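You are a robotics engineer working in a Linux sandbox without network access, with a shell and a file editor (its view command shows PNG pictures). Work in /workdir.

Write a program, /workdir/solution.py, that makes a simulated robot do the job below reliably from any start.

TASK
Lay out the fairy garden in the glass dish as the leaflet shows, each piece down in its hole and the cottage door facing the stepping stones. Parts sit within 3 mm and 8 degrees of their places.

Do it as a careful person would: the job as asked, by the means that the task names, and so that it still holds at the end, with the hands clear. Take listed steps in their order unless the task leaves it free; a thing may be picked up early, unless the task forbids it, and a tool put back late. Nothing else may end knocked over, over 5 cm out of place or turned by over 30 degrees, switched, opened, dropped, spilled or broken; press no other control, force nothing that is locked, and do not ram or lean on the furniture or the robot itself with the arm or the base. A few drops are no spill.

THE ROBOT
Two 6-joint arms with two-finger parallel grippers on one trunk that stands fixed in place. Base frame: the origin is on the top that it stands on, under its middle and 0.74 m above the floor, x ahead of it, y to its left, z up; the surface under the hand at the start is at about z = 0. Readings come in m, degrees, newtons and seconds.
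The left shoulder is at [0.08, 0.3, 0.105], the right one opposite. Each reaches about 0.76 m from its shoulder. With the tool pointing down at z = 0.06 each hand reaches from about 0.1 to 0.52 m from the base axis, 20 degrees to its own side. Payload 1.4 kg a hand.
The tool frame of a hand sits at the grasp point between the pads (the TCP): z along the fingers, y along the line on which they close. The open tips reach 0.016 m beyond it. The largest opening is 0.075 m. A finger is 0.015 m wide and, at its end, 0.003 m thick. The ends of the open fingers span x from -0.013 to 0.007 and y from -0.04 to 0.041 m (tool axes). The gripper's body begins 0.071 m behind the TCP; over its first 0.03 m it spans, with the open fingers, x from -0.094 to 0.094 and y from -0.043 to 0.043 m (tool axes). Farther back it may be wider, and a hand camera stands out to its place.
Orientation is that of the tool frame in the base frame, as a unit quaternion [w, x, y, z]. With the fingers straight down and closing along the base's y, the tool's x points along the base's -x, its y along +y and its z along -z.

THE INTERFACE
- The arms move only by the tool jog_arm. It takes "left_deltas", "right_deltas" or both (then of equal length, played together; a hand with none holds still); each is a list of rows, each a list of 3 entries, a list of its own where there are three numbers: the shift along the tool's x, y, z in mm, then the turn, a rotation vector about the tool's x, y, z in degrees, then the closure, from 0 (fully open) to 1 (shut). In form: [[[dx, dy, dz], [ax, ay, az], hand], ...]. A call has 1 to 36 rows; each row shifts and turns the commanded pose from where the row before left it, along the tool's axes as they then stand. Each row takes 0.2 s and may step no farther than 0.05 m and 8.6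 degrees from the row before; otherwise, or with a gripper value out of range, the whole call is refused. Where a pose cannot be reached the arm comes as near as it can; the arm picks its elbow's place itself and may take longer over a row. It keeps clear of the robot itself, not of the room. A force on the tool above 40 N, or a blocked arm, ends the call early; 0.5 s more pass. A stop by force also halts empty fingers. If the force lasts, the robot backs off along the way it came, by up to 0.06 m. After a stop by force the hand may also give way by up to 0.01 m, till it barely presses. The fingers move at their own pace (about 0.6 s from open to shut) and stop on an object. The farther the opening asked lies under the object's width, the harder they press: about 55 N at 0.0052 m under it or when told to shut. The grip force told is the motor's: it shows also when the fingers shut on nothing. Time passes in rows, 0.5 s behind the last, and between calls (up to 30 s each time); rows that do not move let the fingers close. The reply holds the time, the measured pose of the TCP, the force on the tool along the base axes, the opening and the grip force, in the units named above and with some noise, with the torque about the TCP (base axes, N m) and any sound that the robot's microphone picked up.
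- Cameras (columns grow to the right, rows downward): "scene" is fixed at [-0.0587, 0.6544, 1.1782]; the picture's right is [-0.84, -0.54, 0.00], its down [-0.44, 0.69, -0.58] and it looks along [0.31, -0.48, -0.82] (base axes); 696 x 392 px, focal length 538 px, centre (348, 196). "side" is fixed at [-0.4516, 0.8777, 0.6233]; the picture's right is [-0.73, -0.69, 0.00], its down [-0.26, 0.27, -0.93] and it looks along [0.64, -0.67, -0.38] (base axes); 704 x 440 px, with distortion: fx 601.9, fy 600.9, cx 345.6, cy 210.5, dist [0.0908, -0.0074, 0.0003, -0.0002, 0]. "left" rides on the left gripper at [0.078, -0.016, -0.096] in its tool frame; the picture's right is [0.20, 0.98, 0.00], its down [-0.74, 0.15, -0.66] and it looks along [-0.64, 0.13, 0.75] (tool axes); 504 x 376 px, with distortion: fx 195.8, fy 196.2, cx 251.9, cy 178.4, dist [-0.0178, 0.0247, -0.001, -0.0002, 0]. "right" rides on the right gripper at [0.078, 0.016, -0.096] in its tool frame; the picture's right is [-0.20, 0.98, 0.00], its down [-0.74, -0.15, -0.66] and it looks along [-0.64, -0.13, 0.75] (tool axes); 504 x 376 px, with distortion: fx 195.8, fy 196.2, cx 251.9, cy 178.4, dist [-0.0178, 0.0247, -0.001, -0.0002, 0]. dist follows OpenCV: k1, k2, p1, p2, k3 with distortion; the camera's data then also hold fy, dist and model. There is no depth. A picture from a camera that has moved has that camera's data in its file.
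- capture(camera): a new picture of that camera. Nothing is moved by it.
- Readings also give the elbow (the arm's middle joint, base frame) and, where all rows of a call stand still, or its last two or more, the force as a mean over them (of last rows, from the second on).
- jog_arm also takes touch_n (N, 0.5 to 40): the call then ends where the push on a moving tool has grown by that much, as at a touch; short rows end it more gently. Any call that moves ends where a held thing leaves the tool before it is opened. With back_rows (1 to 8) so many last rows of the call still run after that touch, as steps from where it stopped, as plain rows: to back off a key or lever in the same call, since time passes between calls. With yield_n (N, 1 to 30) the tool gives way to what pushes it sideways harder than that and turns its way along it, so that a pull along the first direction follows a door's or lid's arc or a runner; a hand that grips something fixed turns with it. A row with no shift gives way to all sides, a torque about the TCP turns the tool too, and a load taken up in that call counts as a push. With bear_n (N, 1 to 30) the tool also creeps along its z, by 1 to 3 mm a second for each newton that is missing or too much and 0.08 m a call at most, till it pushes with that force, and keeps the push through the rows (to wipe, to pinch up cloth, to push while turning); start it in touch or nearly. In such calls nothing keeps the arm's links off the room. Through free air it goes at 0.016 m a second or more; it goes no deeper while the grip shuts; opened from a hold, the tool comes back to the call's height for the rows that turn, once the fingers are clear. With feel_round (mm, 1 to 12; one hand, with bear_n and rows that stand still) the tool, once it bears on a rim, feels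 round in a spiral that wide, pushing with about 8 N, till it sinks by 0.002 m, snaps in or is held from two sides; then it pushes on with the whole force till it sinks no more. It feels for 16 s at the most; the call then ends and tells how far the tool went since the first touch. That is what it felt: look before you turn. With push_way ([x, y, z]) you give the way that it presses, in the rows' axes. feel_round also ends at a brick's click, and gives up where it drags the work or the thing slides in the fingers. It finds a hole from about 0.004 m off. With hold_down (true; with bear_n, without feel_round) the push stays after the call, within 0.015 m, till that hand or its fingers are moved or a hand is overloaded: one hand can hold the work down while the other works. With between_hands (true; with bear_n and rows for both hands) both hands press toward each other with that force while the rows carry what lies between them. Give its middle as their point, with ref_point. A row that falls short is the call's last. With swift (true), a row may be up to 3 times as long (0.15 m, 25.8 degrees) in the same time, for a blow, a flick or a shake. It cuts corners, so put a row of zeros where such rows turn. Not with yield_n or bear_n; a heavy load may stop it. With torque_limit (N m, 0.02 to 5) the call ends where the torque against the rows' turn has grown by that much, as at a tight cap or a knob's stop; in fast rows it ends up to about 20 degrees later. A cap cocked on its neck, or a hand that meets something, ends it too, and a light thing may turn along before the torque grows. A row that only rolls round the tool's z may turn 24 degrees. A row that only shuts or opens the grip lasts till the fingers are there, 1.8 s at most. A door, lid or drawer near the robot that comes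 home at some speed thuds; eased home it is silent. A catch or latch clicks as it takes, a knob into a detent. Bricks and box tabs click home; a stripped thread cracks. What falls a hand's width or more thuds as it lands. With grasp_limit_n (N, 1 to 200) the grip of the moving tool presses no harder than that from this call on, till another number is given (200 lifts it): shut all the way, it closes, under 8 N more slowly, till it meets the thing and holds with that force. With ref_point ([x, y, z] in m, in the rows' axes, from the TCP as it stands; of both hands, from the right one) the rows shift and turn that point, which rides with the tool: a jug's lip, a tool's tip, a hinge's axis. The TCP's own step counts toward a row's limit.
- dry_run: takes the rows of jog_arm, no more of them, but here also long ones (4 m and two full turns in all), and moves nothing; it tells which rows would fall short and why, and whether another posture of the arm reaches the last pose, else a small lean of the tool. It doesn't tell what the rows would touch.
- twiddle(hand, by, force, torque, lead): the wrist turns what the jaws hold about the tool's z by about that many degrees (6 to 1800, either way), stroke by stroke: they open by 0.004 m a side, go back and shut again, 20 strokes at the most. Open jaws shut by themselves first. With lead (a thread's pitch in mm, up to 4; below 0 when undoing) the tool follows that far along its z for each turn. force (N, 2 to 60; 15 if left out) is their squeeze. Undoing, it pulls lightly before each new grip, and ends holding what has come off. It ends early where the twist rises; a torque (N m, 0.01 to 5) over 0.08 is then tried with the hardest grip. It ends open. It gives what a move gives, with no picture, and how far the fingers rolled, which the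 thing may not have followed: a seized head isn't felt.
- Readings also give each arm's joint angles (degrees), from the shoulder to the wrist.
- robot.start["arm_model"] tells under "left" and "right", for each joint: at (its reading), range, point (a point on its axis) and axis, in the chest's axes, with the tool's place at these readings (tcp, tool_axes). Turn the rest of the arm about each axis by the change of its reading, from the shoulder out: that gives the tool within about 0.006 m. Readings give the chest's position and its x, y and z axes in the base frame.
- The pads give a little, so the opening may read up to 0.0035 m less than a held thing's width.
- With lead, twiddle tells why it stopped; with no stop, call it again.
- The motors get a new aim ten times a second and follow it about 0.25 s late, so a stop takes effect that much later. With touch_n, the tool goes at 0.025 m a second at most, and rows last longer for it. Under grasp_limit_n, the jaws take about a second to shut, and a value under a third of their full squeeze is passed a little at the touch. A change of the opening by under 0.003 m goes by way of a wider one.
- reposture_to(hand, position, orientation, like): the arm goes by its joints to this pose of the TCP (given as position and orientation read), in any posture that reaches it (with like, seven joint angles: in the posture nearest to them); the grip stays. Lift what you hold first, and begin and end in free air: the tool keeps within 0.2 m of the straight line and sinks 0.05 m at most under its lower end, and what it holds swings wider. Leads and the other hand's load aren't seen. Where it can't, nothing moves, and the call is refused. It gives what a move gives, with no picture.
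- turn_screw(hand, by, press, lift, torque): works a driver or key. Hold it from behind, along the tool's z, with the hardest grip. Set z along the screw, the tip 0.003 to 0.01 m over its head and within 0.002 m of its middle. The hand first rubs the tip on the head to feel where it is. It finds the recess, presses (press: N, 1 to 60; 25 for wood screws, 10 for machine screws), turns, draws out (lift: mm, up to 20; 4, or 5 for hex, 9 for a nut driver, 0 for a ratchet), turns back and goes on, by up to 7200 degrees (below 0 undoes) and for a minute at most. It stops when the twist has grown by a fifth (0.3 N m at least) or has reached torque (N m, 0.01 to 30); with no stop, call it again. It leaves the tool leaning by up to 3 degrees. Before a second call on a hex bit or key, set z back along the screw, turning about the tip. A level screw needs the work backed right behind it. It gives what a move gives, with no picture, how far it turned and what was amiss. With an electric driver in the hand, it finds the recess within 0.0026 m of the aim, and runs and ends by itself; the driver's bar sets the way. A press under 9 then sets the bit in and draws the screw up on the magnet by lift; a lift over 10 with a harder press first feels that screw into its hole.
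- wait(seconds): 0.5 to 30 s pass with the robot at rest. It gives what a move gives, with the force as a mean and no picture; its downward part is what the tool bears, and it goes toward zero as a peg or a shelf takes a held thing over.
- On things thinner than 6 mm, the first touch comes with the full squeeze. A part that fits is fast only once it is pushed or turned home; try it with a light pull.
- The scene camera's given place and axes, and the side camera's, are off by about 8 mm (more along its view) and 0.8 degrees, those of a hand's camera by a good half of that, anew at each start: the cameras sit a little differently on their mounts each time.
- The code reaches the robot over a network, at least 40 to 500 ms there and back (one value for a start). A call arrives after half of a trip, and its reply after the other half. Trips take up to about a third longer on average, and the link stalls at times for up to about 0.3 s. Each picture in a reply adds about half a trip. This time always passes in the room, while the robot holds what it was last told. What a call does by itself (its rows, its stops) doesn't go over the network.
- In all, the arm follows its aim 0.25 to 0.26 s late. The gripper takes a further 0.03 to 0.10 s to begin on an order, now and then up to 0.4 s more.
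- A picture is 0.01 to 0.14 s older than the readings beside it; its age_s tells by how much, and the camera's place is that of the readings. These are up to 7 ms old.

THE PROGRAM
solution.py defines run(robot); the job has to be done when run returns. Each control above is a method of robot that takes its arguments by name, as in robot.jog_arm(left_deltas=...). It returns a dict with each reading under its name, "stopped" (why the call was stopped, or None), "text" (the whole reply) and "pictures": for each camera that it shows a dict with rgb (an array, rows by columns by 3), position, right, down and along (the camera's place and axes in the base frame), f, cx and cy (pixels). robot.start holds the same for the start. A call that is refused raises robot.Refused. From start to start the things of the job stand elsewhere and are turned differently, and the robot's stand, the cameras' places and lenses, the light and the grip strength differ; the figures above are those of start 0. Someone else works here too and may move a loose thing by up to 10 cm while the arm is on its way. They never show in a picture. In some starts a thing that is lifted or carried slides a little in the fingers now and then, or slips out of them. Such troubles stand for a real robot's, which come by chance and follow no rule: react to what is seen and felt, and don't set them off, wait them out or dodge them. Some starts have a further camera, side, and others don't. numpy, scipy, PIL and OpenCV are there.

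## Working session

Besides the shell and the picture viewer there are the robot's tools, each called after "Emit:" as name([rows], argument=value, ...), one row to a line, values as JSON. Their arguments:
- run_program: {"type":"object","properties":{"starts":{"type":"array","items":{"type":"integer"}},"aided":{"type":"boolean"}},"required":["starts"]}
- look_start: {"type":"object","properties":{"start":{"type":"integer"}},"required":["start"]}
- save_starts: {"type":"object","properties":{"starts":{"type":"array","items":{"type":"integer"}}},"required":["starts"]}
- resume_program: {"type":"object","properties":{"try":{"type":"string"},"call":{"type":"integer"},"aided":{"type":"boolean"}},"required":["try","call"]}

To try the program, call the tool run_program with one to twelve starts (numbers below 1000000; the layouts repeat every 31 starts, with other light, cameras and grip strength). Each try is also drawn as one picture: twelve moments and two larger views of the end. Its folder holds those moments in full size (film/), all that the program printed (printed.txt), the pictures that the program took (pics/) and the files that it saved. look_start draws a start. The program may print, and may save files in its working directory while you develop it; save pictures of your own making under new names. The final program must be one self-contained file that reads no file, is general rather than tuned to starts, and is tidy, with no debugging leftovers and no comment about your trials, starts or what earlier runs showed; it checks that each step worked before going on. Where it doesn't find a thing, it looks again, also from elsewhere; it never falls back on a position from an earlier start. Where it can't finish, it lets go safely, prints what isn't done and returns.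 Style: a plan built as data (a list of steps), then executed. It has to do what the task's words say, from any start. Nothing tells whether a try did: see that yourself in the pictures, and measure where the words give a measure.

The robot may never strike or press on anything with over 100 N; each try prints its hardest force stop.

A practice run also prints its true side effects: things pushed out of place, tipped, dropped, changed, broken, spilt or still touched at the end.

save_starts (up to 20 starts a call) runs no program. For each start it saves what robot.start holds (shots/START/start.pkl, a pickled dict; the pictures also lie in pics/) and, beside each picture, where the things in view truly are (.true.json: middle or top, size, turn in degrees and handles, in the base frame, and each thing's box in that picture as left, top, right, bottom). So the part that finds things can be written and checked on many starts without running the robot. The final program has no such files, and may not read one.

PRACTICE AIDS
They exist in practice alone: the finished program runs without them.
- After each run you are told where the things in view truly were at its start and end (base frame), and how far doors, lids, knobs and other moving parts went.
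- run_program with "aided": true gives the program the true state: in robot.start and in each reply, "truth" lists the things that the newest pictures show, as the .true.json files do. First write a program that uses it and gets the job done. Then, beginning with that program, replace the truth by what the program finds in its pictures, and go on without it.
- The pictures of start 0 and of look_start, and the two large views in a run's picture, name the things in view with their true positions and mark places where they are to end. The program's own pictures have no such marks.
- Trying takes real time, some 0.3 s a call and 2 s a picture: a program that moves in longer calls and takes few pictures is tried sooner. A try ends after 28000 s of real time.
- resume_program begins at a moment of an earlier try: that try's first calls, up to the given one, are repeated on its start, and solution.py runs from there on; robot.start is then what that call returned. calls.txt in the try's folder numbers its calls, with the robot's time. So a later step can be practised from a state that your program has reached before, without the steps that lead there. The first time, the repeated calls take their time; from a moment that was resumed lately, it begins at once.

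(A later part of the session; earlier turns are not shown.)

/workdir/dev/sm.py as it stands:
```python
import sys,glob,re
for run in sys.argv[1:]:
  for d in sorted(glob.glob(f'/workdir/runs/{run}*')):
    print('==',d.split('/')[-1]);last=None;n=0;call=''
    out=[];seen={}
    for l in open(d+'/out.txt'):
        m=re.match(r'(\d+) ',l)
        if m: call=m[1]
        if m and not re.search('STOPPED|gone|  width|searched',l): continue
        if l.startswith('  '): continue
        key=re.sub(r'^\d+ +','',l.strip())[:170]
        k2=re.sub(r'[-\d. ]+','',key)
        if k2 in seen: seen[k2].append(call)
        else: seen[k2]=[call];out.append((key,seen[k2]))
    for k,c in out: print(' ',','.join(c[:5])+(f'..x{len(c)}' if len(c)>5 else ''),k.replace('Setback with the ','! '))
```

Emit:
run_program(starts=[67,44,59,29,50,32,53,61,57,37,48,54], aided=true)

```text
start 67: the program ran to its end; ended at 919 s after 681 calls; force stops 0; side effects: none; picture: runs/033_start67/film.png
truly, at the start (base frame, m): planting dish middle [0.255, 0.1, 0.028], turned -90.0 degrees; stepping stone middle [0.148, 0.336, 0.008], turned -147.0 degrees; stepping stone middle [0.255, 0.44, 0.008], turned -58.0 degrees; toy pond middle [0.406, 0.207, 0.008], turned 178.0 degrees; moss plug middle [0.156, 0.453, 0.018], turned 169.0 degrees; toy cottage middle [0.115, 0.158, 0.021], turned 71.0 degrees; button fern middle [0.396, 0.112, 0.041], turned -63.0 degrees; button fern middle [0.347, 0.406, 0.041], turned -38.0 degrees; red toadstool middle [0.172, -0.124, 0.023], turned -51.0 degrees; red toadstool middle [0.186, -0.227, 0.023], turned 180.0 degrees; yellow toadstool middle [0.408, 0.04, 0.023], turned 110.0 degrees; picket fence middle [0.282, -0.227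, 0.03], turned -30.0 degrees; picket fence middle [0.264, -0.257, 0.03], turned -30.0 degrees; cottage roof middle [0.033, -0.12, 0.021], turned -130.0 degrees; chimney pot middle [0.108, -0.37, 0.01], turned 49.0 degrees; glass tube middle [0.345, -0.397, 0.066], turned -90.0 degrees
truly, at the end (base frame, m): planting dish middle [0.255, 0.1, 0.028], turned -90.0 degrees; stepping stone middle [0.255, 0.096, 0.052], turned -178.0 degrees; stepping stone middle [0.214, 0.103, 0.052], turned -159.0 degrees; toy pond middle [0.229, 0.022, 0.052], turned 20.0 degrees; moss plug middle [0.228, 0.196, 0.058], turned 151.0 degrees; toy cottage middle [0.304, 0.1, 0.063], turned -90.0 degrees; button fern middle [0.306, 0.005, 0.075], turned -4.0 degrees; button fern middle [0.307, 0.194, 0.075], turned -72.0 degrees; red toadstool middle [0.269, 0.148, 0.059], turned 1.0 degrees; red toadstool middle [0.22, 0.146, 0.059], turned 16.0 degrees; yellow toadstool middle [0.273, 0.053, 0.059], turned 132.0 degrees; picket fence middle [0.181, 0.161, 0.059], turned 90.0 degrees; picket fence middle [0.18, 0.041, 0.059], turned -90.0 degrees; cottage roof middle [0.304, 0.101, 0.097], turned -90.0 degrees; chimney pot middle [0.304, 0.101, 0.116], turned -41.0 degrees; glass tube middle [0.345, -0.397, 0.066], turned -90.0 degrees

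start 44: the program ran to its end; ended at 790 s after 697 calls; force stops 0; side effects: none; picture: runs/033_start44/film.png
truly, at the start (base frame, m): planting dish middle [0.255, 0.1, 0.028], turned -90.0 degrees; stepping stone middle [0.116, 0.147, 0.008], turned -59.0 degrees; stepping stone middle [0.489, 0.476, 0.008], turned -59.0 degrees; toy pond middle [0.277, 0.403, 0.008], turned -15.0 degrees; moss plug middle [0.395, 0.044, 0.018], turned 171.0 degrees; toy cottage middle [0.236, -0.318, 0.021], turned 46.0 degrees; button fern middle [0.363, 0.398, 0.041], turned -100.0 degrees; button fern middle [0.185, 0.334, 0.041], turned 104.0 degrees; red toadstool middle [0.152, -0.112, 0.023], turned 88.0 degrees; red toadstool middle [0.394, -0.013, 0.023], turned 60.0 degrees; yellow toadstool middle [0.435, -0.303, 0.023], turned -48.0 degrees; picket fence middle [0.334, -0.22, 0.03], turned 5.0 degrees; picket fence middle [0.338, -0.255, 0.03], turned 5.0 degrees; cottage roof middle [0.089, -0.141, 0.021], turned 37.0 degrees; chimney pot middle [-0.013, 0.07, 0.01], turned -28.0 degrees; glass tube middle [0.345, -0.397, 0.066], turned -90.0 degrees
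truly, at the end (base frame, m): planting dish middle [0.255, 0.1, 0.028], turned -90.0 degrees; stepping stone middle [0.255, 0.097, 0.052], turned 37.0 degrees; stepping stone middle [0.215, 0.103, 0.052], turned 154.0 degrees; toy pond middle [0.23, 0.023, 0.052], turned -154.0 degrees; moss plug middle [0.229, 0.197, 0.058], turned -20.0 degrees; toy cottage middle [0.306, 0.1, 0.063], turned -90.0 degrees; button fern middle [0.306, 0.195, 0.075], turned -171.0 degrees; button fern middle [0.307, 0.005, 0.075], turned 10.0 degrees; red toadstool middle [0.22, 0.146, 0.059], turned 153.0 degrees; red toadstool middle [0.269, 0.148, 0.059], turned 1.0 degrees; yellow toadstool middle [0.273, 0.052, 0.059], turned 12.0 degrees; picket fence middle [0.181, 0.162, 0.059], turned 90.0 degrees; picket fence middle [0.18, 0.042, 0.059], turned 90.0 degrees; cottage roof middle [0.306, 0.1, 0.097], turned 90.0 degrees; chimney pot middle [0.306, 0.099, 0.116], turned -71.0 degrees; glass tube middle [0.345, -0.397, 0.066], turned -90.0 degrees

start 59: the program ran to its end; ended at 1115 s after 740 calls; force stops 0; side effects: none; picture: runs/033_start59/film.png
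truly, at the start (base frame, m): planting dish middle [0.291, 0.084, 0.028], turned -89.0 degrees; stepping stone middle [0.338, 0.332, 0.008], turned 171.0 degrees; stepping stone middle [0.406, 0.282, 0.008], turned 50.0 degrees; toy pond middle [0.476, 0.501, 0.008], turned 71.0 degrees; moss plug middle [0.14, 0.15, 0.018], turned -73.0 degrees; toy cottage middle [0.447, 0.078, 0.021], turned 70.0 degrees; button fern middle [0.338, 0.274, 0.041], turned -75.0 degrees; button fern middle [0.445, 0.384, 0.041], turned 128.0 degrees; red toadstool middle [0.282, -0.358, 0.023], turned -159.0 degrees; red toadstool middle [0.291, -0.231, 0.023], turned -94.0 degrees; yellow toadstool middle [0.479, -0.221, 0.023], turned -66.0 degrees; picket fence middle [0.392, -0.224, 0.03], turned 3.0 degrees; picket fence middle [0.394, -0.258, 0.03], turned 3.0 degrees; cottage roof middle [0.173, -0.238, 0.021], turned 102.0 degrees; chimney pot middle [0.054, -0.094, 0.01], turned 0.0 degrees; glass tube middle [0.395, -0.397, 0.066], turned -90.0 degrees
truly, at the end (base frame, m): planting dish middle [0.291, 0.084, 0.028], turned -89.0 degrees; stepping stone middle [0.251, 0.086, 0.052], turned 51.0 degrees; stepping stone middle [0.291, 0.079, 0.052], turned 9.0 degrees; toy pond middle [0.267, 0.005, 0.052], turned -105.0 degrees; moss plug middle [0.264, 0.178, 0.058], turned 144.0 degrees; toy cottage middle [0.341, 0.085, 0.063], turned -89.0 degrees; button fern middle [0.345, -0.01, 0.075], turned 146.0 degrees; button fern middle [0.341, 0.179, 0.075], turned 85.0 degrees; red toadstool middle [0.255, 0.129, 0.059], turned -24.0 degrees; red toadstool middle [0.305, 0.133, 0.059], turned 48.0 degrees; yellow toadstool middle [0.31, 0.036, 0.059], turned -27.0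 degrees; picket fence middle [0.215, 0.144, 0.059], turned 91.0 degrees; picket fence middle [0.218, 0.024, 0.059], turned 91.0 degrees; cottage roof middle [0.341, 0.086, 0.097], turned 92.0 degrees; chimney pot middle [0.341, 0.085, 0.116], turned 105.0 degrees; oak upright middle [0.265, -0.485, 0.064], turned -90.0 degrees

start 29: the program ran to its end; ended at 798 s after 528 calls; force stops 0; side effects: none; picture: runs/033_start29/film.png
truly, at the start (base frame, m): planting dish middle [0.287, 0.109, 0.028], turned -91.0 degrees; stepping stone middle [0.369, 0.494, 0.008], turned -177.0 degrees; stepping stone middle [0.152, 0.397, 0.008], turned -3.0 degrees; toy pond middle [0.134, 0.459, 0.008], turned -20.0 degrees; moss plug middle [0.403, 0.316, 0.018], turned -1.0 degrees; toy cottage middle [0.355, -0.073, 0.021], turned -105.0 degrees; button fern middle [0.3, 0.374, 0.041], turned 164.0 degrees; button fern middle [0.406, 0.415, 0.041], turned -131.0 degrees; red toadstool middle [0.416, 0.096, 0.023], turned -96.0 degrees; red toadstool middle [0.225, -0.345, 0.023], turned -45.0 degrees; yellow toadstool middle [0.11, -0.005, 0.023], turned -130.0 degrees; picket fence middle [0.387, -0.28, 0.03], turned 8.0 degrees; picket fence middle [0.392, -0.315, 0.03], turned 8.0 degrees; cottage roof middle [0.283, -0.163, 0.021], turned 22.0 degrees; chimney pot middle [0.146, 0.119, 0.01], turned 142.0 degrees; glass tube middle [0.395, -0.397, 0.066], turned -90.0 degrees
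truly, at the end (base frame, m): planting dish middle [0.287, 0.109, 0.028], turned -91.0 degrees; stepping stone middle [0.247, 0.112, 0.052], turned 71.0 degrees; stepping stone middle [0.286, 0.104, 0.052], turned -31.0 degrees; toy pond middle [0.26, 0.03, 0.052], turned -153.0 degrees; moss plug middle [0.263, 0.204, 0.058], turned 55.0 degrees; toy cottage middle [0.336, 0.107, 0.063], turned -91.0 degrees; button fern middle [0.336, 0.012, 0.075], turned 0.0 degrees; button fern middle [0.34, 0.202, 0.075], turned -175.0 degrees; red toadstool middle [0.302, 0.156, 0.059], turned -65.0 degrees; red toadstool middle [0.252, 0.156, 0.059], turned 103.0 degrees; yellow toadstool middle [0.303, 0.061, 0.059], turned 164.0 degrees; picket fence middle [0.214, 0.172, 0.059], turned 89.0 degrees; picket fence middle [0.211, 0.052, 0.059], turned 89.0 degrees; cottage roof middle [0.336, 0.106, 0.097], turned 89.0 degrees; chimney pot middle [0.336, 0.106, 0.116], turned -90.0 degrees; oak upright middle [0.265, -0.485, 0.064], turned -90.0 degrees

start 50: the program ran to its end; ended at 940 s after 654 calls; force stops 0; side effects: none; picture: runs/033_start50/film.png
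truly, at the start (base frame, m): planting dish middle [0.317, 0.218, 0.028], turned -85.0 degrees; stepping stone middle [0.354, 0.413, 0.008], turned 176.0 degrees; stepping stone middle [0.121, 0.143, 0.008], turned 11.0 degrees; toy pond middle [0.355, 0.515, 0.008], turned 149.0 degrees; moss plug middle [0.166, 0.375, 0.018], turned 61.0 degrees; toy cottage middle [0.206, 0.031, 0.021], turned 138.0 degrees; button fern middle [0.505, 0.53, 0.041], turned -33.0 degrees; button fern middle [0.179, 0.543, 0.041], turned -42.0 degrees; red toadstool middle [0.548, -0.044, 0.023], turned -169.0 degrees; red toadstool middle [0.354, 0.037, 0.023], turned -148.0 degrees; yellow toadstool middle [0.225, -0.054, 0.023], turned -74.0 degrees; picket fence middle [0.421, -0.164, 0.03], turned 1.0 degrees; picket fence middle [0.422, -0.199, 0.03], turned 1.0 degrees; cottage roof middle [0.081, -0.072, 0.021], turned -51.0 degrees; chimney pot middle [0.14, 0.061, 0.01], turned 4.0 degrees; glass tube middle [0.395, -0.297, 0.066], turned -90.0 degrees
truly, at the end (base frame, m): planting dish middle [0.317, 0.219, 0.028], turned -85.0 degrees; stepping stone middle [0.277, 0.217, 0.052], turned 93.0 degrees; stepping stone middle [0.317, 0.214, 0.052], turned 44.0 degrees; toy pond middle [0.299, 0.138, 0.052], turned 94.0 degrees; moss plug middle [0.281, 0.312, 0.058], turned 85.0 degrees; toy cottage middle [0.366, 0.223, 0.063], turned -85.0 degrees; button fern middle [0.377, 0.128, 0.075], turned 54.0 degrees; button fern middle [0.36, 0.318, 0.075], turned -107.0 degrees; red toadstool middle [0.277, 0.261, 0.059], turned -143.0 degrees; red toadstool middle [0.326, 0.267, 0.059], turned 73.0 degrees; yellow toadstool middle [0.339, 0.172, 0.059], turned -98.0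 degrees; picket fence middle [0.237, 0.273, 0.059], turned 95.0 degrees; picket fence middle [0.248, 0.154, 0.059], turned 95.0 degrees; cottage roof middle [0.367, 0.222, 0.097], turned 96.0 degrees; chimney pot middle [0.367, 0.221, 0.116], turned 62.0 degrees; oak upright middle [0.265, -0.385, 0.064], turned -90.0 degrees

start 32: the program ran to its end; ended at 814 s after 599 calls; force stops 0; side effects: none; picture: runs/033_start32/film.png
truly, at the start (base frame, m): planting dish middle [0.131, 0.536, 0.028], turned 171.0 degrees; stepping stone middle [0.299, 0.845, 0.008], turned 161.0 degrees; stepping stone middle [0.244, 0.795, 0.008], turned 65.0 degrees; toy pond middle [0.341, 0.72, 0.008], turned 174.0 degrees; moss plug middle [0.365, 0.879, 0.018], turned 84.0 degrees; toy cottage middle [0.275, 0.382, 0.021], turned 149.0 degrees; button fern middle [0.333, 0.644, 0.041], turned 117.0 degrees; button fern middle [0.198, 0.702, 0.041], turned -78.0 degrees; red toadstool middle [0.124, 0.193, 0.023], turned -50.0 degrees; red toadstool middle [0.373, 0.134, 0.023], turned -71.0 degrees; yellow toadstool middle [0.219, 0.15, 0.021], turned 5.0 degrees; picket fence middle [0.245, 0.089, 0.03], turned -17.0 degrees; picket fence middle [0.235, 0.056, 0.03], turned -17.0 degrees; cottage roof middle [0.34, 0.298, 0.021], turned -173.0 degrees; chimney pot middle [0.161, -0.027, 0.01], turned 26.0 degrees; glass tube middle [0.345, -0.223, 0.066], turned -90.0 degrees
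truly, at the end (base frame, m): planting dish middle [0.131, 0.536, 0.028], turned 171.0 degrees; stepping stone middle [0.14, 0.574, 0.052], turned 167.0 degrees; stepping stone middle [0.127, 0.536, 0.052], turned -117.0 degrees; toy pond middle [0.059, 0.572, 0.052], turned 139.0 degrees; moss plug middle [0.231, 0.547, 0.058], turned 3.0 degrees; toy cottage middle [0.124, 0.486, 0.063], turned 171.0 degrees; button fern middle [0.217, 0.47, 0.075], turned -139.0 degrees; button fern middle [0.03, 0.499, 0.075], turned -83.0 degrees; red toadstool middle [0.182, 0.563, 0.059], turned 23.0 degrees; red toadstool middle [0.176, 0.514, 0.059], turned 1.0 degrees; yellow toadstool middle [0.081, 0.526, 0.059], turned 137.0 degrees; picket fence middle [0.085, 0.619, 0.059], turned 171.0 degrees; picket fence middle [0.204, 0.6, 0.059], turned 171.0 degrees; cottage roof middle [0.124, 0.486, 0.097], turned -9.0 degrees; chimney pot middle [0.125, 0.485, 0.116], turned -153.0 degrees; stand base middle [0.235, -0.42, 0.012], turned -90.0 degrees

start 53: the program ran to its end; ended at 756 s after 595 calls; force stops 0; side effects: none; picture: runs/033_start53/film.png
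truly, at the start (base frame, m): planting dish middle [0.333, 0.209, 0.028], turned -94.0 degrees; stepping stone middle [0.501, 0.393, 0.008], turned -157.0 degrees; stepping stone middle [0.179, 0.245, 0.008], turned 75.0 degrees; toy pond middle [0.425, 0.438, 0.008], turned -169.0 degrees; moss plug middle [0.317, 0.444, 0.018], turned 70.0 degrees; toy cottage middle [0.557, -0.147, 0.021], turned 162.0 degrees; button fern middle [0.374, 0.598, 0.041], turned -69.0 degrees; button fern middle [0.149, 0.407, 0.041], turned 78.0 degrees; red toadstool middle [0.198, -0.088, 0.023], turned 81.0 degrees; red toadstool middle [0.235, -0.16, 0.023], turned 35.0 degrees; yellow toadstool middle [0.261, 0.007, 0.023], turned -5.0 degrees; picket fence middle [0.334, -0.193, 0.03], turned 2.0 degrees; picket fence middle [0.335, -0.228, 0.03], turned 2.0 degrees; cottage roof middle [0.11, -0.09, 0.021], turned -65.0 degrees; chimney pot middle [0.24, -0.053, 0.01], turned 14.0 degrees; glass tube middle [0.395, -0.297, 0.066], turned -90.0 degrees
truly, at the end (base frame, m): planting dish middle [0.333, 0.209, 0.028], turned -94.0 degrees; stepping stone middle [0.293, 0.214, 0.052], turned 106.0 degrees; stepping stone middle [0.333, 0.205, 0.052], turned 153.0 degrees; toy pond middle [0.302, 0.133, 0.052], turned 131.0 degrees; moss plug middle [0.314, 0.305, 0.058], turned 138.0 degrees; toy cottage middle [0.383, 0.205, 0.063], turned -94.0 degrees; button fern middle [0.391, 0.299, 0.075], turned 167.0 degrees; button fern middle [0.378, 0.11, 0.075], turned 53.0 degrees; red toadstool middle [0.301, 0.256, 0.059], turned 111.0 degrees; red toadstool middle [0.351, 0.255, 0.059], turned 94.0 degrees; yellow toadstool middle [0.348, 0.16, 0.059], turned -66.0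 degrees; picket fence middle [0.263, 0.275, 0.059], turned -94.0 degrees; picket fence middle [0.255, 0.155, 0.059], turned 86.0 degrees; cottage roof middle [0.383, 0.206, 0.097], turned -95.0 degrees; chimney pot middle [0.382, 0.206, 0.116], turned 60.0 degrees; oak upright middle [0.265, -0.385, 0.064], turned -90.0 degrees

start 61: the program ran to its end; ended at 933 s after 737 calls; force stops 0; side effects: none; picture: runs/033_start61/film.png
truly, at the start (base frame, m): planting dish middle [0.34, -0.016, 0.028], turned -85.0 degrees; stepping stone middle [0.43, 0.16, 0.008], turned -147.0 degrees; stepping stone middle [0.173, 0.027, 0.008], turned 121.0 degrees; toy pond middle [0.406, 0.381, 0.008], turned 173.0 degrees; moss plug middle [0.428, 0.278, 0.018], turned 57.0 degrees; toy cottage middle [0.594, -0.376, 0.021], turned -173.0 degrees; button fern middle [0.118, 0.173, 0.041], turned 17.0 degrees; button fern middle [0.16, 0.345, 0.041], turned 45.0 degrees; red toadstool middle [0.22, -0.385, 0.023], turned -127.0 degrees; red toadstool middle [0.354, -0.183, 0.01], turned 131.0 degrees; yellow toadstool middle [0.554, -0.279, 0.023], turned -98.0 degrees; picket fence middle [0.42, -0.325, 0.03], turned 2.0 degrees; picket fence middle [0.421, -0.36, 0.03], turned 2.0 degrees; cottage roof middle [0.185, -0.07, 0.021], turned 138.0 degrees; chimney pot middle [0.229, -0.234, 0.01], turned 140.0 degrees; ornament holder middle [0.419, -0.275, 0.01], turned -88.0 degrees
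truly, at the end (base frame, m): planting dish middle [0.34, -0.015, 0.028], turned -85.0 degrees; stepping stone middle [0.299, -0.016, 0.052], turned 112.0 degrees; stepping stone middle [0.34, -0.02, 0.052], turned 123.0 degrees; toy pond middle [0.321, -0.095, 0.052], turned -5.0 degrees; moss plug middle [0.306, 0.077, 0.058], turned 131.0 degrees; toy cottage middle [0.39, -0.012, 0.063], turned -85.0 degrees; button fern middle [0.399, -0.107, 0.075], turned 27.0 degrees; button fern middle [0.384, 0.083, 0.075], turned -3.0 degrees; red toadstool middle [0.3, 0.027, 0.059], turned 32.0 degrees; red toadstool middle [0.35, 0.034, 0.059], turned -4.0 degrees; yellow toadstool middle [0.362, -0.061, 0.059], turned -42.0 degrees; picket fence middle [0.26, 0.04, 0.059], turned 95.0 degrees; picket fence middle [0.27, -0.079, 0.059], turned 95.0 degrees; cottage roof middle [0.389, -0.013, 0.097], turned -85.0 degrees; chimney pot middle [0.389, -0.013, 0.116], turned -172.0 degrees; glass tube middle [0.395, -0.497, 0.066], turned -90.0 degrees

start 57: the program ran to its end; ended at 865 s after 681 calls; force stops 0; side effects: none; picture: runs/033_start57/film.png
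truly, at the start (base frame, m): planting dish middle [0.287, 0.09, 0.028], turned 90.0 degrees; stepping stone middle [0.46, 0.342, 0.008], turned -101.0 degrees; stepping stone middle [0.323, 0.398, 0.008], turned -160.0 degrees; toy pond middle [0.232, 0.346, 0.008], turned 105.0 degrees; moss plug middle [0.434, 0.272, 0.018], turned -175.0 degrees; toy cottage middle [0.18, -0.348, 0.021], turned -21.0 degrees; button fern middle [0.304, 0.506, 0.041], turned -45.0 degrees; button fern middle [0.114, 0.474, 0.041], turned -145.0 degrees; red toadstool middle [0.432, 0.11, 0.023], turned 44.0 degrees; red toadstool middle [0.05, -0.086, 0.023], turned -79.0 degrees; yellow toadstool middle [0.271, -0.109, 0.023], turned 103.0 degrees; picket fence middle [0.435, -0.222, 0.03], turned 6.0 degrees; picket fence middle [0.439, -0.257, 0.03], turned 6.0 degrees; cottage roof middle [0.562, -0.3, 0.021], turned -5.0 degrees; chimney pot middle [0.33, -0.178, 0.01], turned 66.0 degrees; glass tube middle [0.395, -0.397, 0.066], turned -90.0 degrees
truly, at the end (base frame, m): planting dish middle [0.287, 0.09, 0.028], turned 90.0 degrees; stepping stone middle [0.327, 0.087, 0.052], turned 164.0 degrees; stepping stone middle [0.287, 0.094, 0.052], turned 138.0 degrees; toy pond middle [0.312, 0.168, 0.052], turned 49.0 degrees; moss plug middle [0.312, -0.006, 0.058], turned 17.0 degrees; toy cottage middle [0.238, 0.09, 0.063], turned 90.0 degrees; button fern middle [0.236, 0.185, 0.075], turned -50.0 degrees; button fern middle [0.234, -0.005, 0.075], turned 78.0 degrees; red toadstool middle [0.323, 0.044, 0.059], turned 99.0 degrees; red toadstool middle [0.273, 0.042, 0.059], turned -112.0 degrees; yellow toadstool middle [0.269, 0.138, 0.059], turned -13.0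 degrees; picket fence middle [0.363, 0.148, 0.059], turned 90.0 degrees; picket fence middle [0.363, 0.029, 0.059], turned 90.0 degrees; cottage roof middle [0.238, 0.089, 0.097], turned -90.0 degrees; chimney pot middle [0.238, 0.089, 0.116], turned 104.0 degrees; oak upright middle [0.265, -0.485, 0.064], turned -90.0 degrees

start 37: the program ran to its end; ended at 829 s after 602 calls; force stops 0; side effects: none; picture: runs/033_start37/film.png
truly, at the start (base frame, m): planting dish middle [0.305, 0.1, 0.028], turned -90.0 degrees; stepping stone middle [0.365, 0.288, 0.008], turned -4.0 degrees; stepping stone middle [0.431, 0.374, 0.008], turned 52.0 degrees; toy pond middle [0.269, 0.371, 0.008], turned 161.0 degrees; moss plug middle [0.174, 0.385, 0.018], turned -38.0 degrees; toy cottage middle [0.155, 0.061, 0.021], turned 16.0 degrees; button fern middle [0.513, 0.413, 0.041], turned 31.0 degrees; button fern middle [0.316, 0.48, 0.041], turned -142.0 degrees; red toadstool middle [0.271, -0.297, 0.023], turned 5.0 degrees; red toadstool middle [0.111, -0.177, 0.023], turned 41.0 degrees; yellow toadstool middle [0.32, -0.381, 0.023], turned -164.0 degrees; picket fence middle [0.401, -0.249, 0.03], turned 1.0 degrees; picket fence middle [0.401, -0.284, 0.03], turned 1.0 degrees; cottage roof middle [0.213, -0.322, 0.021], turned -101.0 degrees; chimney pot middle [0.443, 0.005, 0.01], turned -143.0 degrees; glass tube middle [0.395, -0.397, 0.066], turned -90.0 degrees
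truly, at the end (base frame, m): planting dish middle [0.305, 0.1, 0.028], turned -90.0 degrees; stepping stone middle [0.304, 0.096, 0.052], turned -97.0 degrees; stepping stone middle [0.264, 0.103, 0.052], turned 137.0 degrees; toy pond middle [0.279, 0.022, 0.052], turned 97.0 degrees; moss plug middle [0.279, 0.196, 0.058], turned -115.0 degrees; toy cottage middle [0.355, 0.099, 0.063], turned -90.0 degrees; button fern middle [0.356, 0.005, 0.075], turned -22.0 degrees; button fern middle [0.356, 0.195, 0.075], turned 158.0 degrees; red toadstool middle [0.269, 0.145, 0.059], turned -177.0 degrees; red toadstool middle [0.319, 0.147, 0.059], turned 104.0 degrees; yellow toadstool middle [0.323, 0.052, 0.059], turned -98.0 degrees; picket fence middle [0.23, 0.162, 0.059], turned 90.0 degrees; picket fence middle [0.231, 0.042, 0.059], turned 90.0 degrees; cottage roof middle [0.355, 0.1, 0.097], turned 90.0 degrees; chimney pot middle [0.355, 0.1, 0.116], turned 170.0 degrees; oak upright middle [0.265, -0.485, 0.064], turned -90.0 degrees

start 48: the program ran to its end; ended at 1807 s after 1250 calls; force stops 0; side effects: none; picture: runs/033_start48/film.png
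truly, at the start (base frame, m): planting dish middle [0.314, 0.129, 0.028], turned -94.0 degrees; stepping stone middle [0.422, 0.434, 0.008], turned -11.0 degrees; stepping stone middle [0.279, 0.41, 0.008], turned 151.0 degrees; toy pond middle [0.072, 0.169, 0.008], turned -13.0 degrees; moss plug middle [0.347, 0.349, 0.018], turned -67.0 degrees; toy cottage middle [0.109, 0.081, 0.021], turned -121.0 degrees; button fern middle [0.463, 0.5, 0.041], turned 140.0 degrees; button fern middle [0.201, 0.444, 0.041], turned -124.0 degrees; red toadstool middle [0.445, 0.194, 0.023], turned 91.0 degrees; red toadstool middle [0.3, -0.272, 0.023], turned 96.0 degrees; yellow toadstool middle [0.309, -0.327, 0.023], turned 82.0 degrees; picket fence middle [0.384, -0.206, 0.03], turned -7.0 degrees; picket fence middle [0.38, -0.241, 0.03], turned -7.0 degrees; chimney pot middle [0.21, -0.38, 0.01], turned 178.0 degrees; glass tube middle [0.395, -0.397, 0.066], turned -90.0 degrees; glass tube middle [0.395, -0.441, 0.066], turned -90.0 degrees
truly, at the end (base frame, m): planting dish middle [0.314, 0.129, 0.028], turned -94.0 degrees; stepping stone middle [0.274, 0.135, 0.052], turned 36.0 degrees; stepping stone middle [0.314, 0.125, 0.052], turned 88.0 degrees; toy pond middle [0.284, 0.052, 0.052], turned 65.0 degrees; moss plug middle [0.295, 0.226, 0.058], turned -11.0 degrees; toy cottage middle [0.364, 0.125, 0.063], turned -94.0 degrees; button fern middle [0.372, 0.22, 0.075], turned -153.0 degrees; button fern middle [0.36, 0.031, 0.075], turned 78.0 degrees; red toadstool middle [0.282, 0.177, 0.059], turned -124.0 degrees; red toadstool middle [0.331, 0.176, 0.059], turned -22.0 degrees; yellow toadstool middle [0.33, 0.08, 0.059], turned 92.0 degrees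; picket fence middle [0.244, 0.196, 0.059], turned 86.0 degrees; picket fence middle [0.376, -0.227, 0.03], turned -7.0 degrees; cottage roof middle [0.364, 0.125, 0.097], turned 86.0 degrees; chimney pot middle [0.363, 0.125, 0.116], turned -116.0 degrees; ornament holder middle [0.387, -0.143, 0.01], turned -98.0 degrees
CRASH

start 54: the program ran to its end; ended at 716 s after 498 calls; force stops 0; side effects: none; picture: runs/033_start54/film.png
truly, at the start (base frame, m): planting dish middle [0.289, 0.431, 0.028], turned 10.0 degrees; stepping stone middle [0.358, 0.626, 0.008], turned 85.0 degrees; stepping stone middle [0.173, 0.701, 0.008], turned -51.0 degrees; toy pond middle [0.302, 0.723, 0.008], turned 128.0 degrees; moss plug middle [0.058, 0.617, 0.018], turned -32.0 degrees; toy cottage middle [0.198, -0.024, 0.021], turned 42.0 degrees; button fern middle [0.26, 0.614, 0.041], turned -110.0 degrees; button fern middle [0.55, 0.672, 0.041], turned -58.0 degrees; red toadstool middle [0.395, 0.269, 0.023], turned 60.0 degrees; red toadstool middle [0.148, 0.225, 0.023], turned 113.0 degrees; yellow toadstool middle [0.412, 0.068, 0.023], turned -139.0 degrees; picket fence middle [0.324, 0.075, 0.03], turned 4.0 degrees; picket fence middle [0.327, 0.04, 0.03], turned 4.0 degrees; cottage roof middle [0.187, 0.08, 0.021], turned -166.0 degrees; chimney pot middle [0.4, -0.006, 0.01], turned -173.0 degrees; oak upright middle [0.265, -0.255, 0.064], turned -90.0 degrees
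truly, at the end (base frame, m): planting dish middle [0.289, 0.431, 0.028], turned 10.0 degrees; stepping stone middle [0.294, 0.391, 0.052], turned 63.0 degrees; stepping stone middle [0.293, 0.432, 0.052], turned -31.0 degrees; toy pond middle [0.371, 0.42, 0.052], turned 27.0 degrees; moss plug middle [0.199, 0.389, 0.058], turned -123.0 degrees; toy cottage middle [0.281, 0.481, 0.063], turned 10.0 degrees; button fern middle [0.187, 0.465, 0.075], turned -87.0 degrees; button fern middle [0.373, 0.499, 0.075], turned -121.0 degrees; red toadstool middle [0.24, 0.436, 0.059], turned 123.0 degrees; red toadstool middle [0.251, 0.388, 0.059], turned 108.0 degrees; yellow toadstool middle [0.333, 0.458, 0.059], turned 150.0 degrees; picket fence middle [0.359, 0.368, 0.059], turned 10.0 degrees; picket fence middle [0.242, 0.347, 0.059], turned -170.0 degrees; cottage roof middle [0.281, 0.481, 0.097], turned 10.0 degrees; chimney pot middle [0.281, 0.481, 0.116], turned -157.0 degrees; oak upright middle [0.265, -0.255, 0.064], turned -90.0 degrees
```

```bash
cd /workdir && python dev/sm.py 033 | cut -c1-200
```

```text
== 033_start29
  525 real 1104 cpu 72 MB 357
== 033_start32
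  154 gone chimney 0.00 | err [46.9 30.8 -0.1] tilt 0/0 foot 0.0
  175 Looking for the chimney.
  197 searched chimney True | err [ 0.4  0.5 -0.1] tilt 0/0 foot 0.0
  466,466 Setback: the moss can't be set down the way it is held.
  596 real 1185 cpu 109 MB 375
== 033_start37
  599 real 1170 cpu 85 MB 375
== 033_start44
  386 Setback: the left hand finds no free way.
  694 real 1365 cpu 136 MB 362
== 033_start48
  569,658,850,935,972..x6 Setback: the fence is not where it was.
  569,658,740,827,850..x10 Looking for the fence.
  655,740,827,847,932..x8 searched fence True | err [236.5 112.2 -40.4] tilt 0/0 foot 0.04
  740,827,1151 Setback: no hand can take the fence where it lies.
  984,1075 Setback: the right hand finds no free way.
  1064 searched fence False | err [-258.6 -145.5  -40.4] tilt 0/0 foot 0.04
  1064 Setback: the fence is nowhere to be seen.
  1160,1163 Setback: the left hand finds no free way.
  1237 Traceback (most recent call last):
  1237 RuntimeError: cap
  1237 real 2225 cpu 275 MB 390
== 033_start50
  577 Setback: the right hand does not get the fence into its hole.
  651 real 1268 cpu 77 MB 358
== 033_start53
  477,486 Setback: the left hand would come too near the robot.
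  592 real 1109 cpu 79 MB 374
== 033_start54
  495 real 1066 cpu 93 MB 374
== 033_start57
  526 Setback: the right hand does not get to its place.
  526,621,621 Setback: the fence can't be set down the way it is held.
  678 real 1264 cpu 90 MB 374
== 033_start59
  353,427 Setback: the red toadstool is not where it was.
  353,427 Looking for the red toadstool.
  373,443 searched red toadstool True | err [-2.2  2.6  1.2] tilt 79/77 foot -0.012
  465 Setback: the right hand does not get down to the red toadstool.
  737 real 1546 cpu 168 MB 375
== 033_start61
  377 Setback: the right hand does not get the yellow toadstool into its hole.
  734 real 1300 cpu 97 MB 358
== 033_start67
  280 STOPPED None ["right hand out of reach, approached as far as the arm can: row 3 (row 3: the arm would meet the robot's body; short by 0.005 m and 0.0 degrees)"] [-2.0  1.
  281 Setback: the right hand stopped short (out of reach).
  372 Setback: the red toadstool is not where it was.
  372 Looking for the red toadstool.
  390 searched red toadstool True | err [2.5 0.6 0.4] tilt 76/77 foot -0.011
  678 real 1322 cpu 156 MB 374
```

```bash
cd /workdir && dev/lg 033_start48 60 67 '^$' 150 | grep -i "stand\|holder"; dev/lg 033_start48 520 660 'regained|hover' 190 | head -60; cat dev/hist.py
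```

```text
66 find holder [(0.65, 2.47, 390, -157, 0, 0)]
66 stands fence 0.54 [1.2 -1.7 -0.0]
66 stands fence 0.47 [0.9 -0.8 0]
522 verify 0.52 True [-0.3 0.4 0 -0.4 -0.1 0.3] | err [-0.8 0.8 0.3] tilt 0/0 foot 04
522 ROUTE fence left cost 16.8 tilt 40 width 52 left fence [-52.4 63.6 29.6 54.3 28.0 36.4]
525 sight fence 0.46 [-0.1 0 0 -0.6 0 0.1] | err [-1.5 1.4 -0.3] tilt 0/0 foot 011
530 sight fence 0.49 [0 0 0 -0.2 0 0.1] | err [-1.6 1.4 -0.2] tilt 0/0 foot 011
533 down 0 [0.2 -0.1 0.2 0.8 0.1 -0.4] | err [-1.5 1.4 -0.2] tilt 0/0 foot 011
535 held 50.80 [0 0.5 0 4.5 0 1.3] | err [-1.6 1.4 -0.2] tilt 0/0 foot 011
539 watch [55.2 68.0] [0.3 2.1 -0.3 0.2 0.1 -0.2] | err [1.4 -0.6 0.6] tilt 3/0 foot 082
541 watch [54.5 57.5] [0 0.3 0 0.1 0 -0.2] | err [0.9 -0.6 0.3] tilt 0/3 foot 058
545 landed 0 1.8 of 10.0 [0.3 0.6 0 -1.8 2.2 -8.3] [-2.7 0.9 11.4] | err [0.8 0.6 -1.0] tilt 1/4 foot 05
550 watch [55.3 57.6] [0.1 0.4 0 0.1 0 -0.2] | err [0.5 0.1 0.9] tilt 1/3 foot 055
555 landed 1 11.3 of 10.0 [-0.2 0.2 -0.1 -0.4 -0.6 1.3] [-4.2 1.5 12.6] | err [0.5 0.2 -0.6] tilt 0/4 foot 04
559 verify 0.63 True [0.7 0.1 0.4 0.3 0.3 1.0] | err [-0.8 -0.7 0.7] tilt 1/0 foot 04
563 verify 0.59 True [2.0 0 0.5 0.3 0.6 0.8] | err [-0.9 -0.6 0.5] tilt 2/0 foot 04
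563 ROUTE fence right cost 0.8 tilt 5 width 52 right fence [19.1 21.2 99.2 63.1 3.1 -65.7]
569 sight fence 0.23 [0 0 0 0 0 0] | err [2.4 -11.9 -0.2] tilt 0/0 foot 011
Setback: the fence is not where it was.
Looking for the fence.
589 stands fence 0.32 [2.1 -20.3 -0.0]
589 stands fence 0.46 [-4.4 13.7 0]
589 find fence []
589 stands fence 0.32 [2.1 -20.3 -0.0]
589 stands fence 0.46 [-4.4 13.7 0]
589 find fence []
655 stands fence 0.39 [-5.4 -19.5 -0.0]
655 stands fence 0.44 [-3.4 13.6 0]
655 find fence [(0.25, 2.3, 479, 309, 0, 0)]
655 searched fence True | err [236.5 112.2 -40.4] tilt 0/0 foot 04
655 ROUTE fence left cost 19.5 tilt 25 width 52 right fence [0.7 20.5 103.0 30.4 0.5 -0.2]
658 sight fence 0.19 [0 0 0 0 0 0] | err [236.5 112.2 -40.4] tilt 0/0 foot 04
Setback: the fence is not where it was.
Looking for the fence.
# hist.py RUN name from to : truth history
import sys;sys.path.insert(0,'/workdir/dev')
from rec import tape
seen=[]
for i,(n,k,r) in enumerate(tape(sys.argv[1])):
    if isinstance(r,str) or n not in('capture','start'): continue
    if i>int(sys.argv[4]): break
    for u in r.get('truth') or []:
        key=(tuple(u['centre']),u['tilt'])
        if sys.argv[2] in u['name'] and key not in seen:
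            seen.append(key)
            if i>=int(sys.argv[3]): print(i,k.get('camera'),u['name'],u['centre'],u['yaw'],u['tilt'])
```

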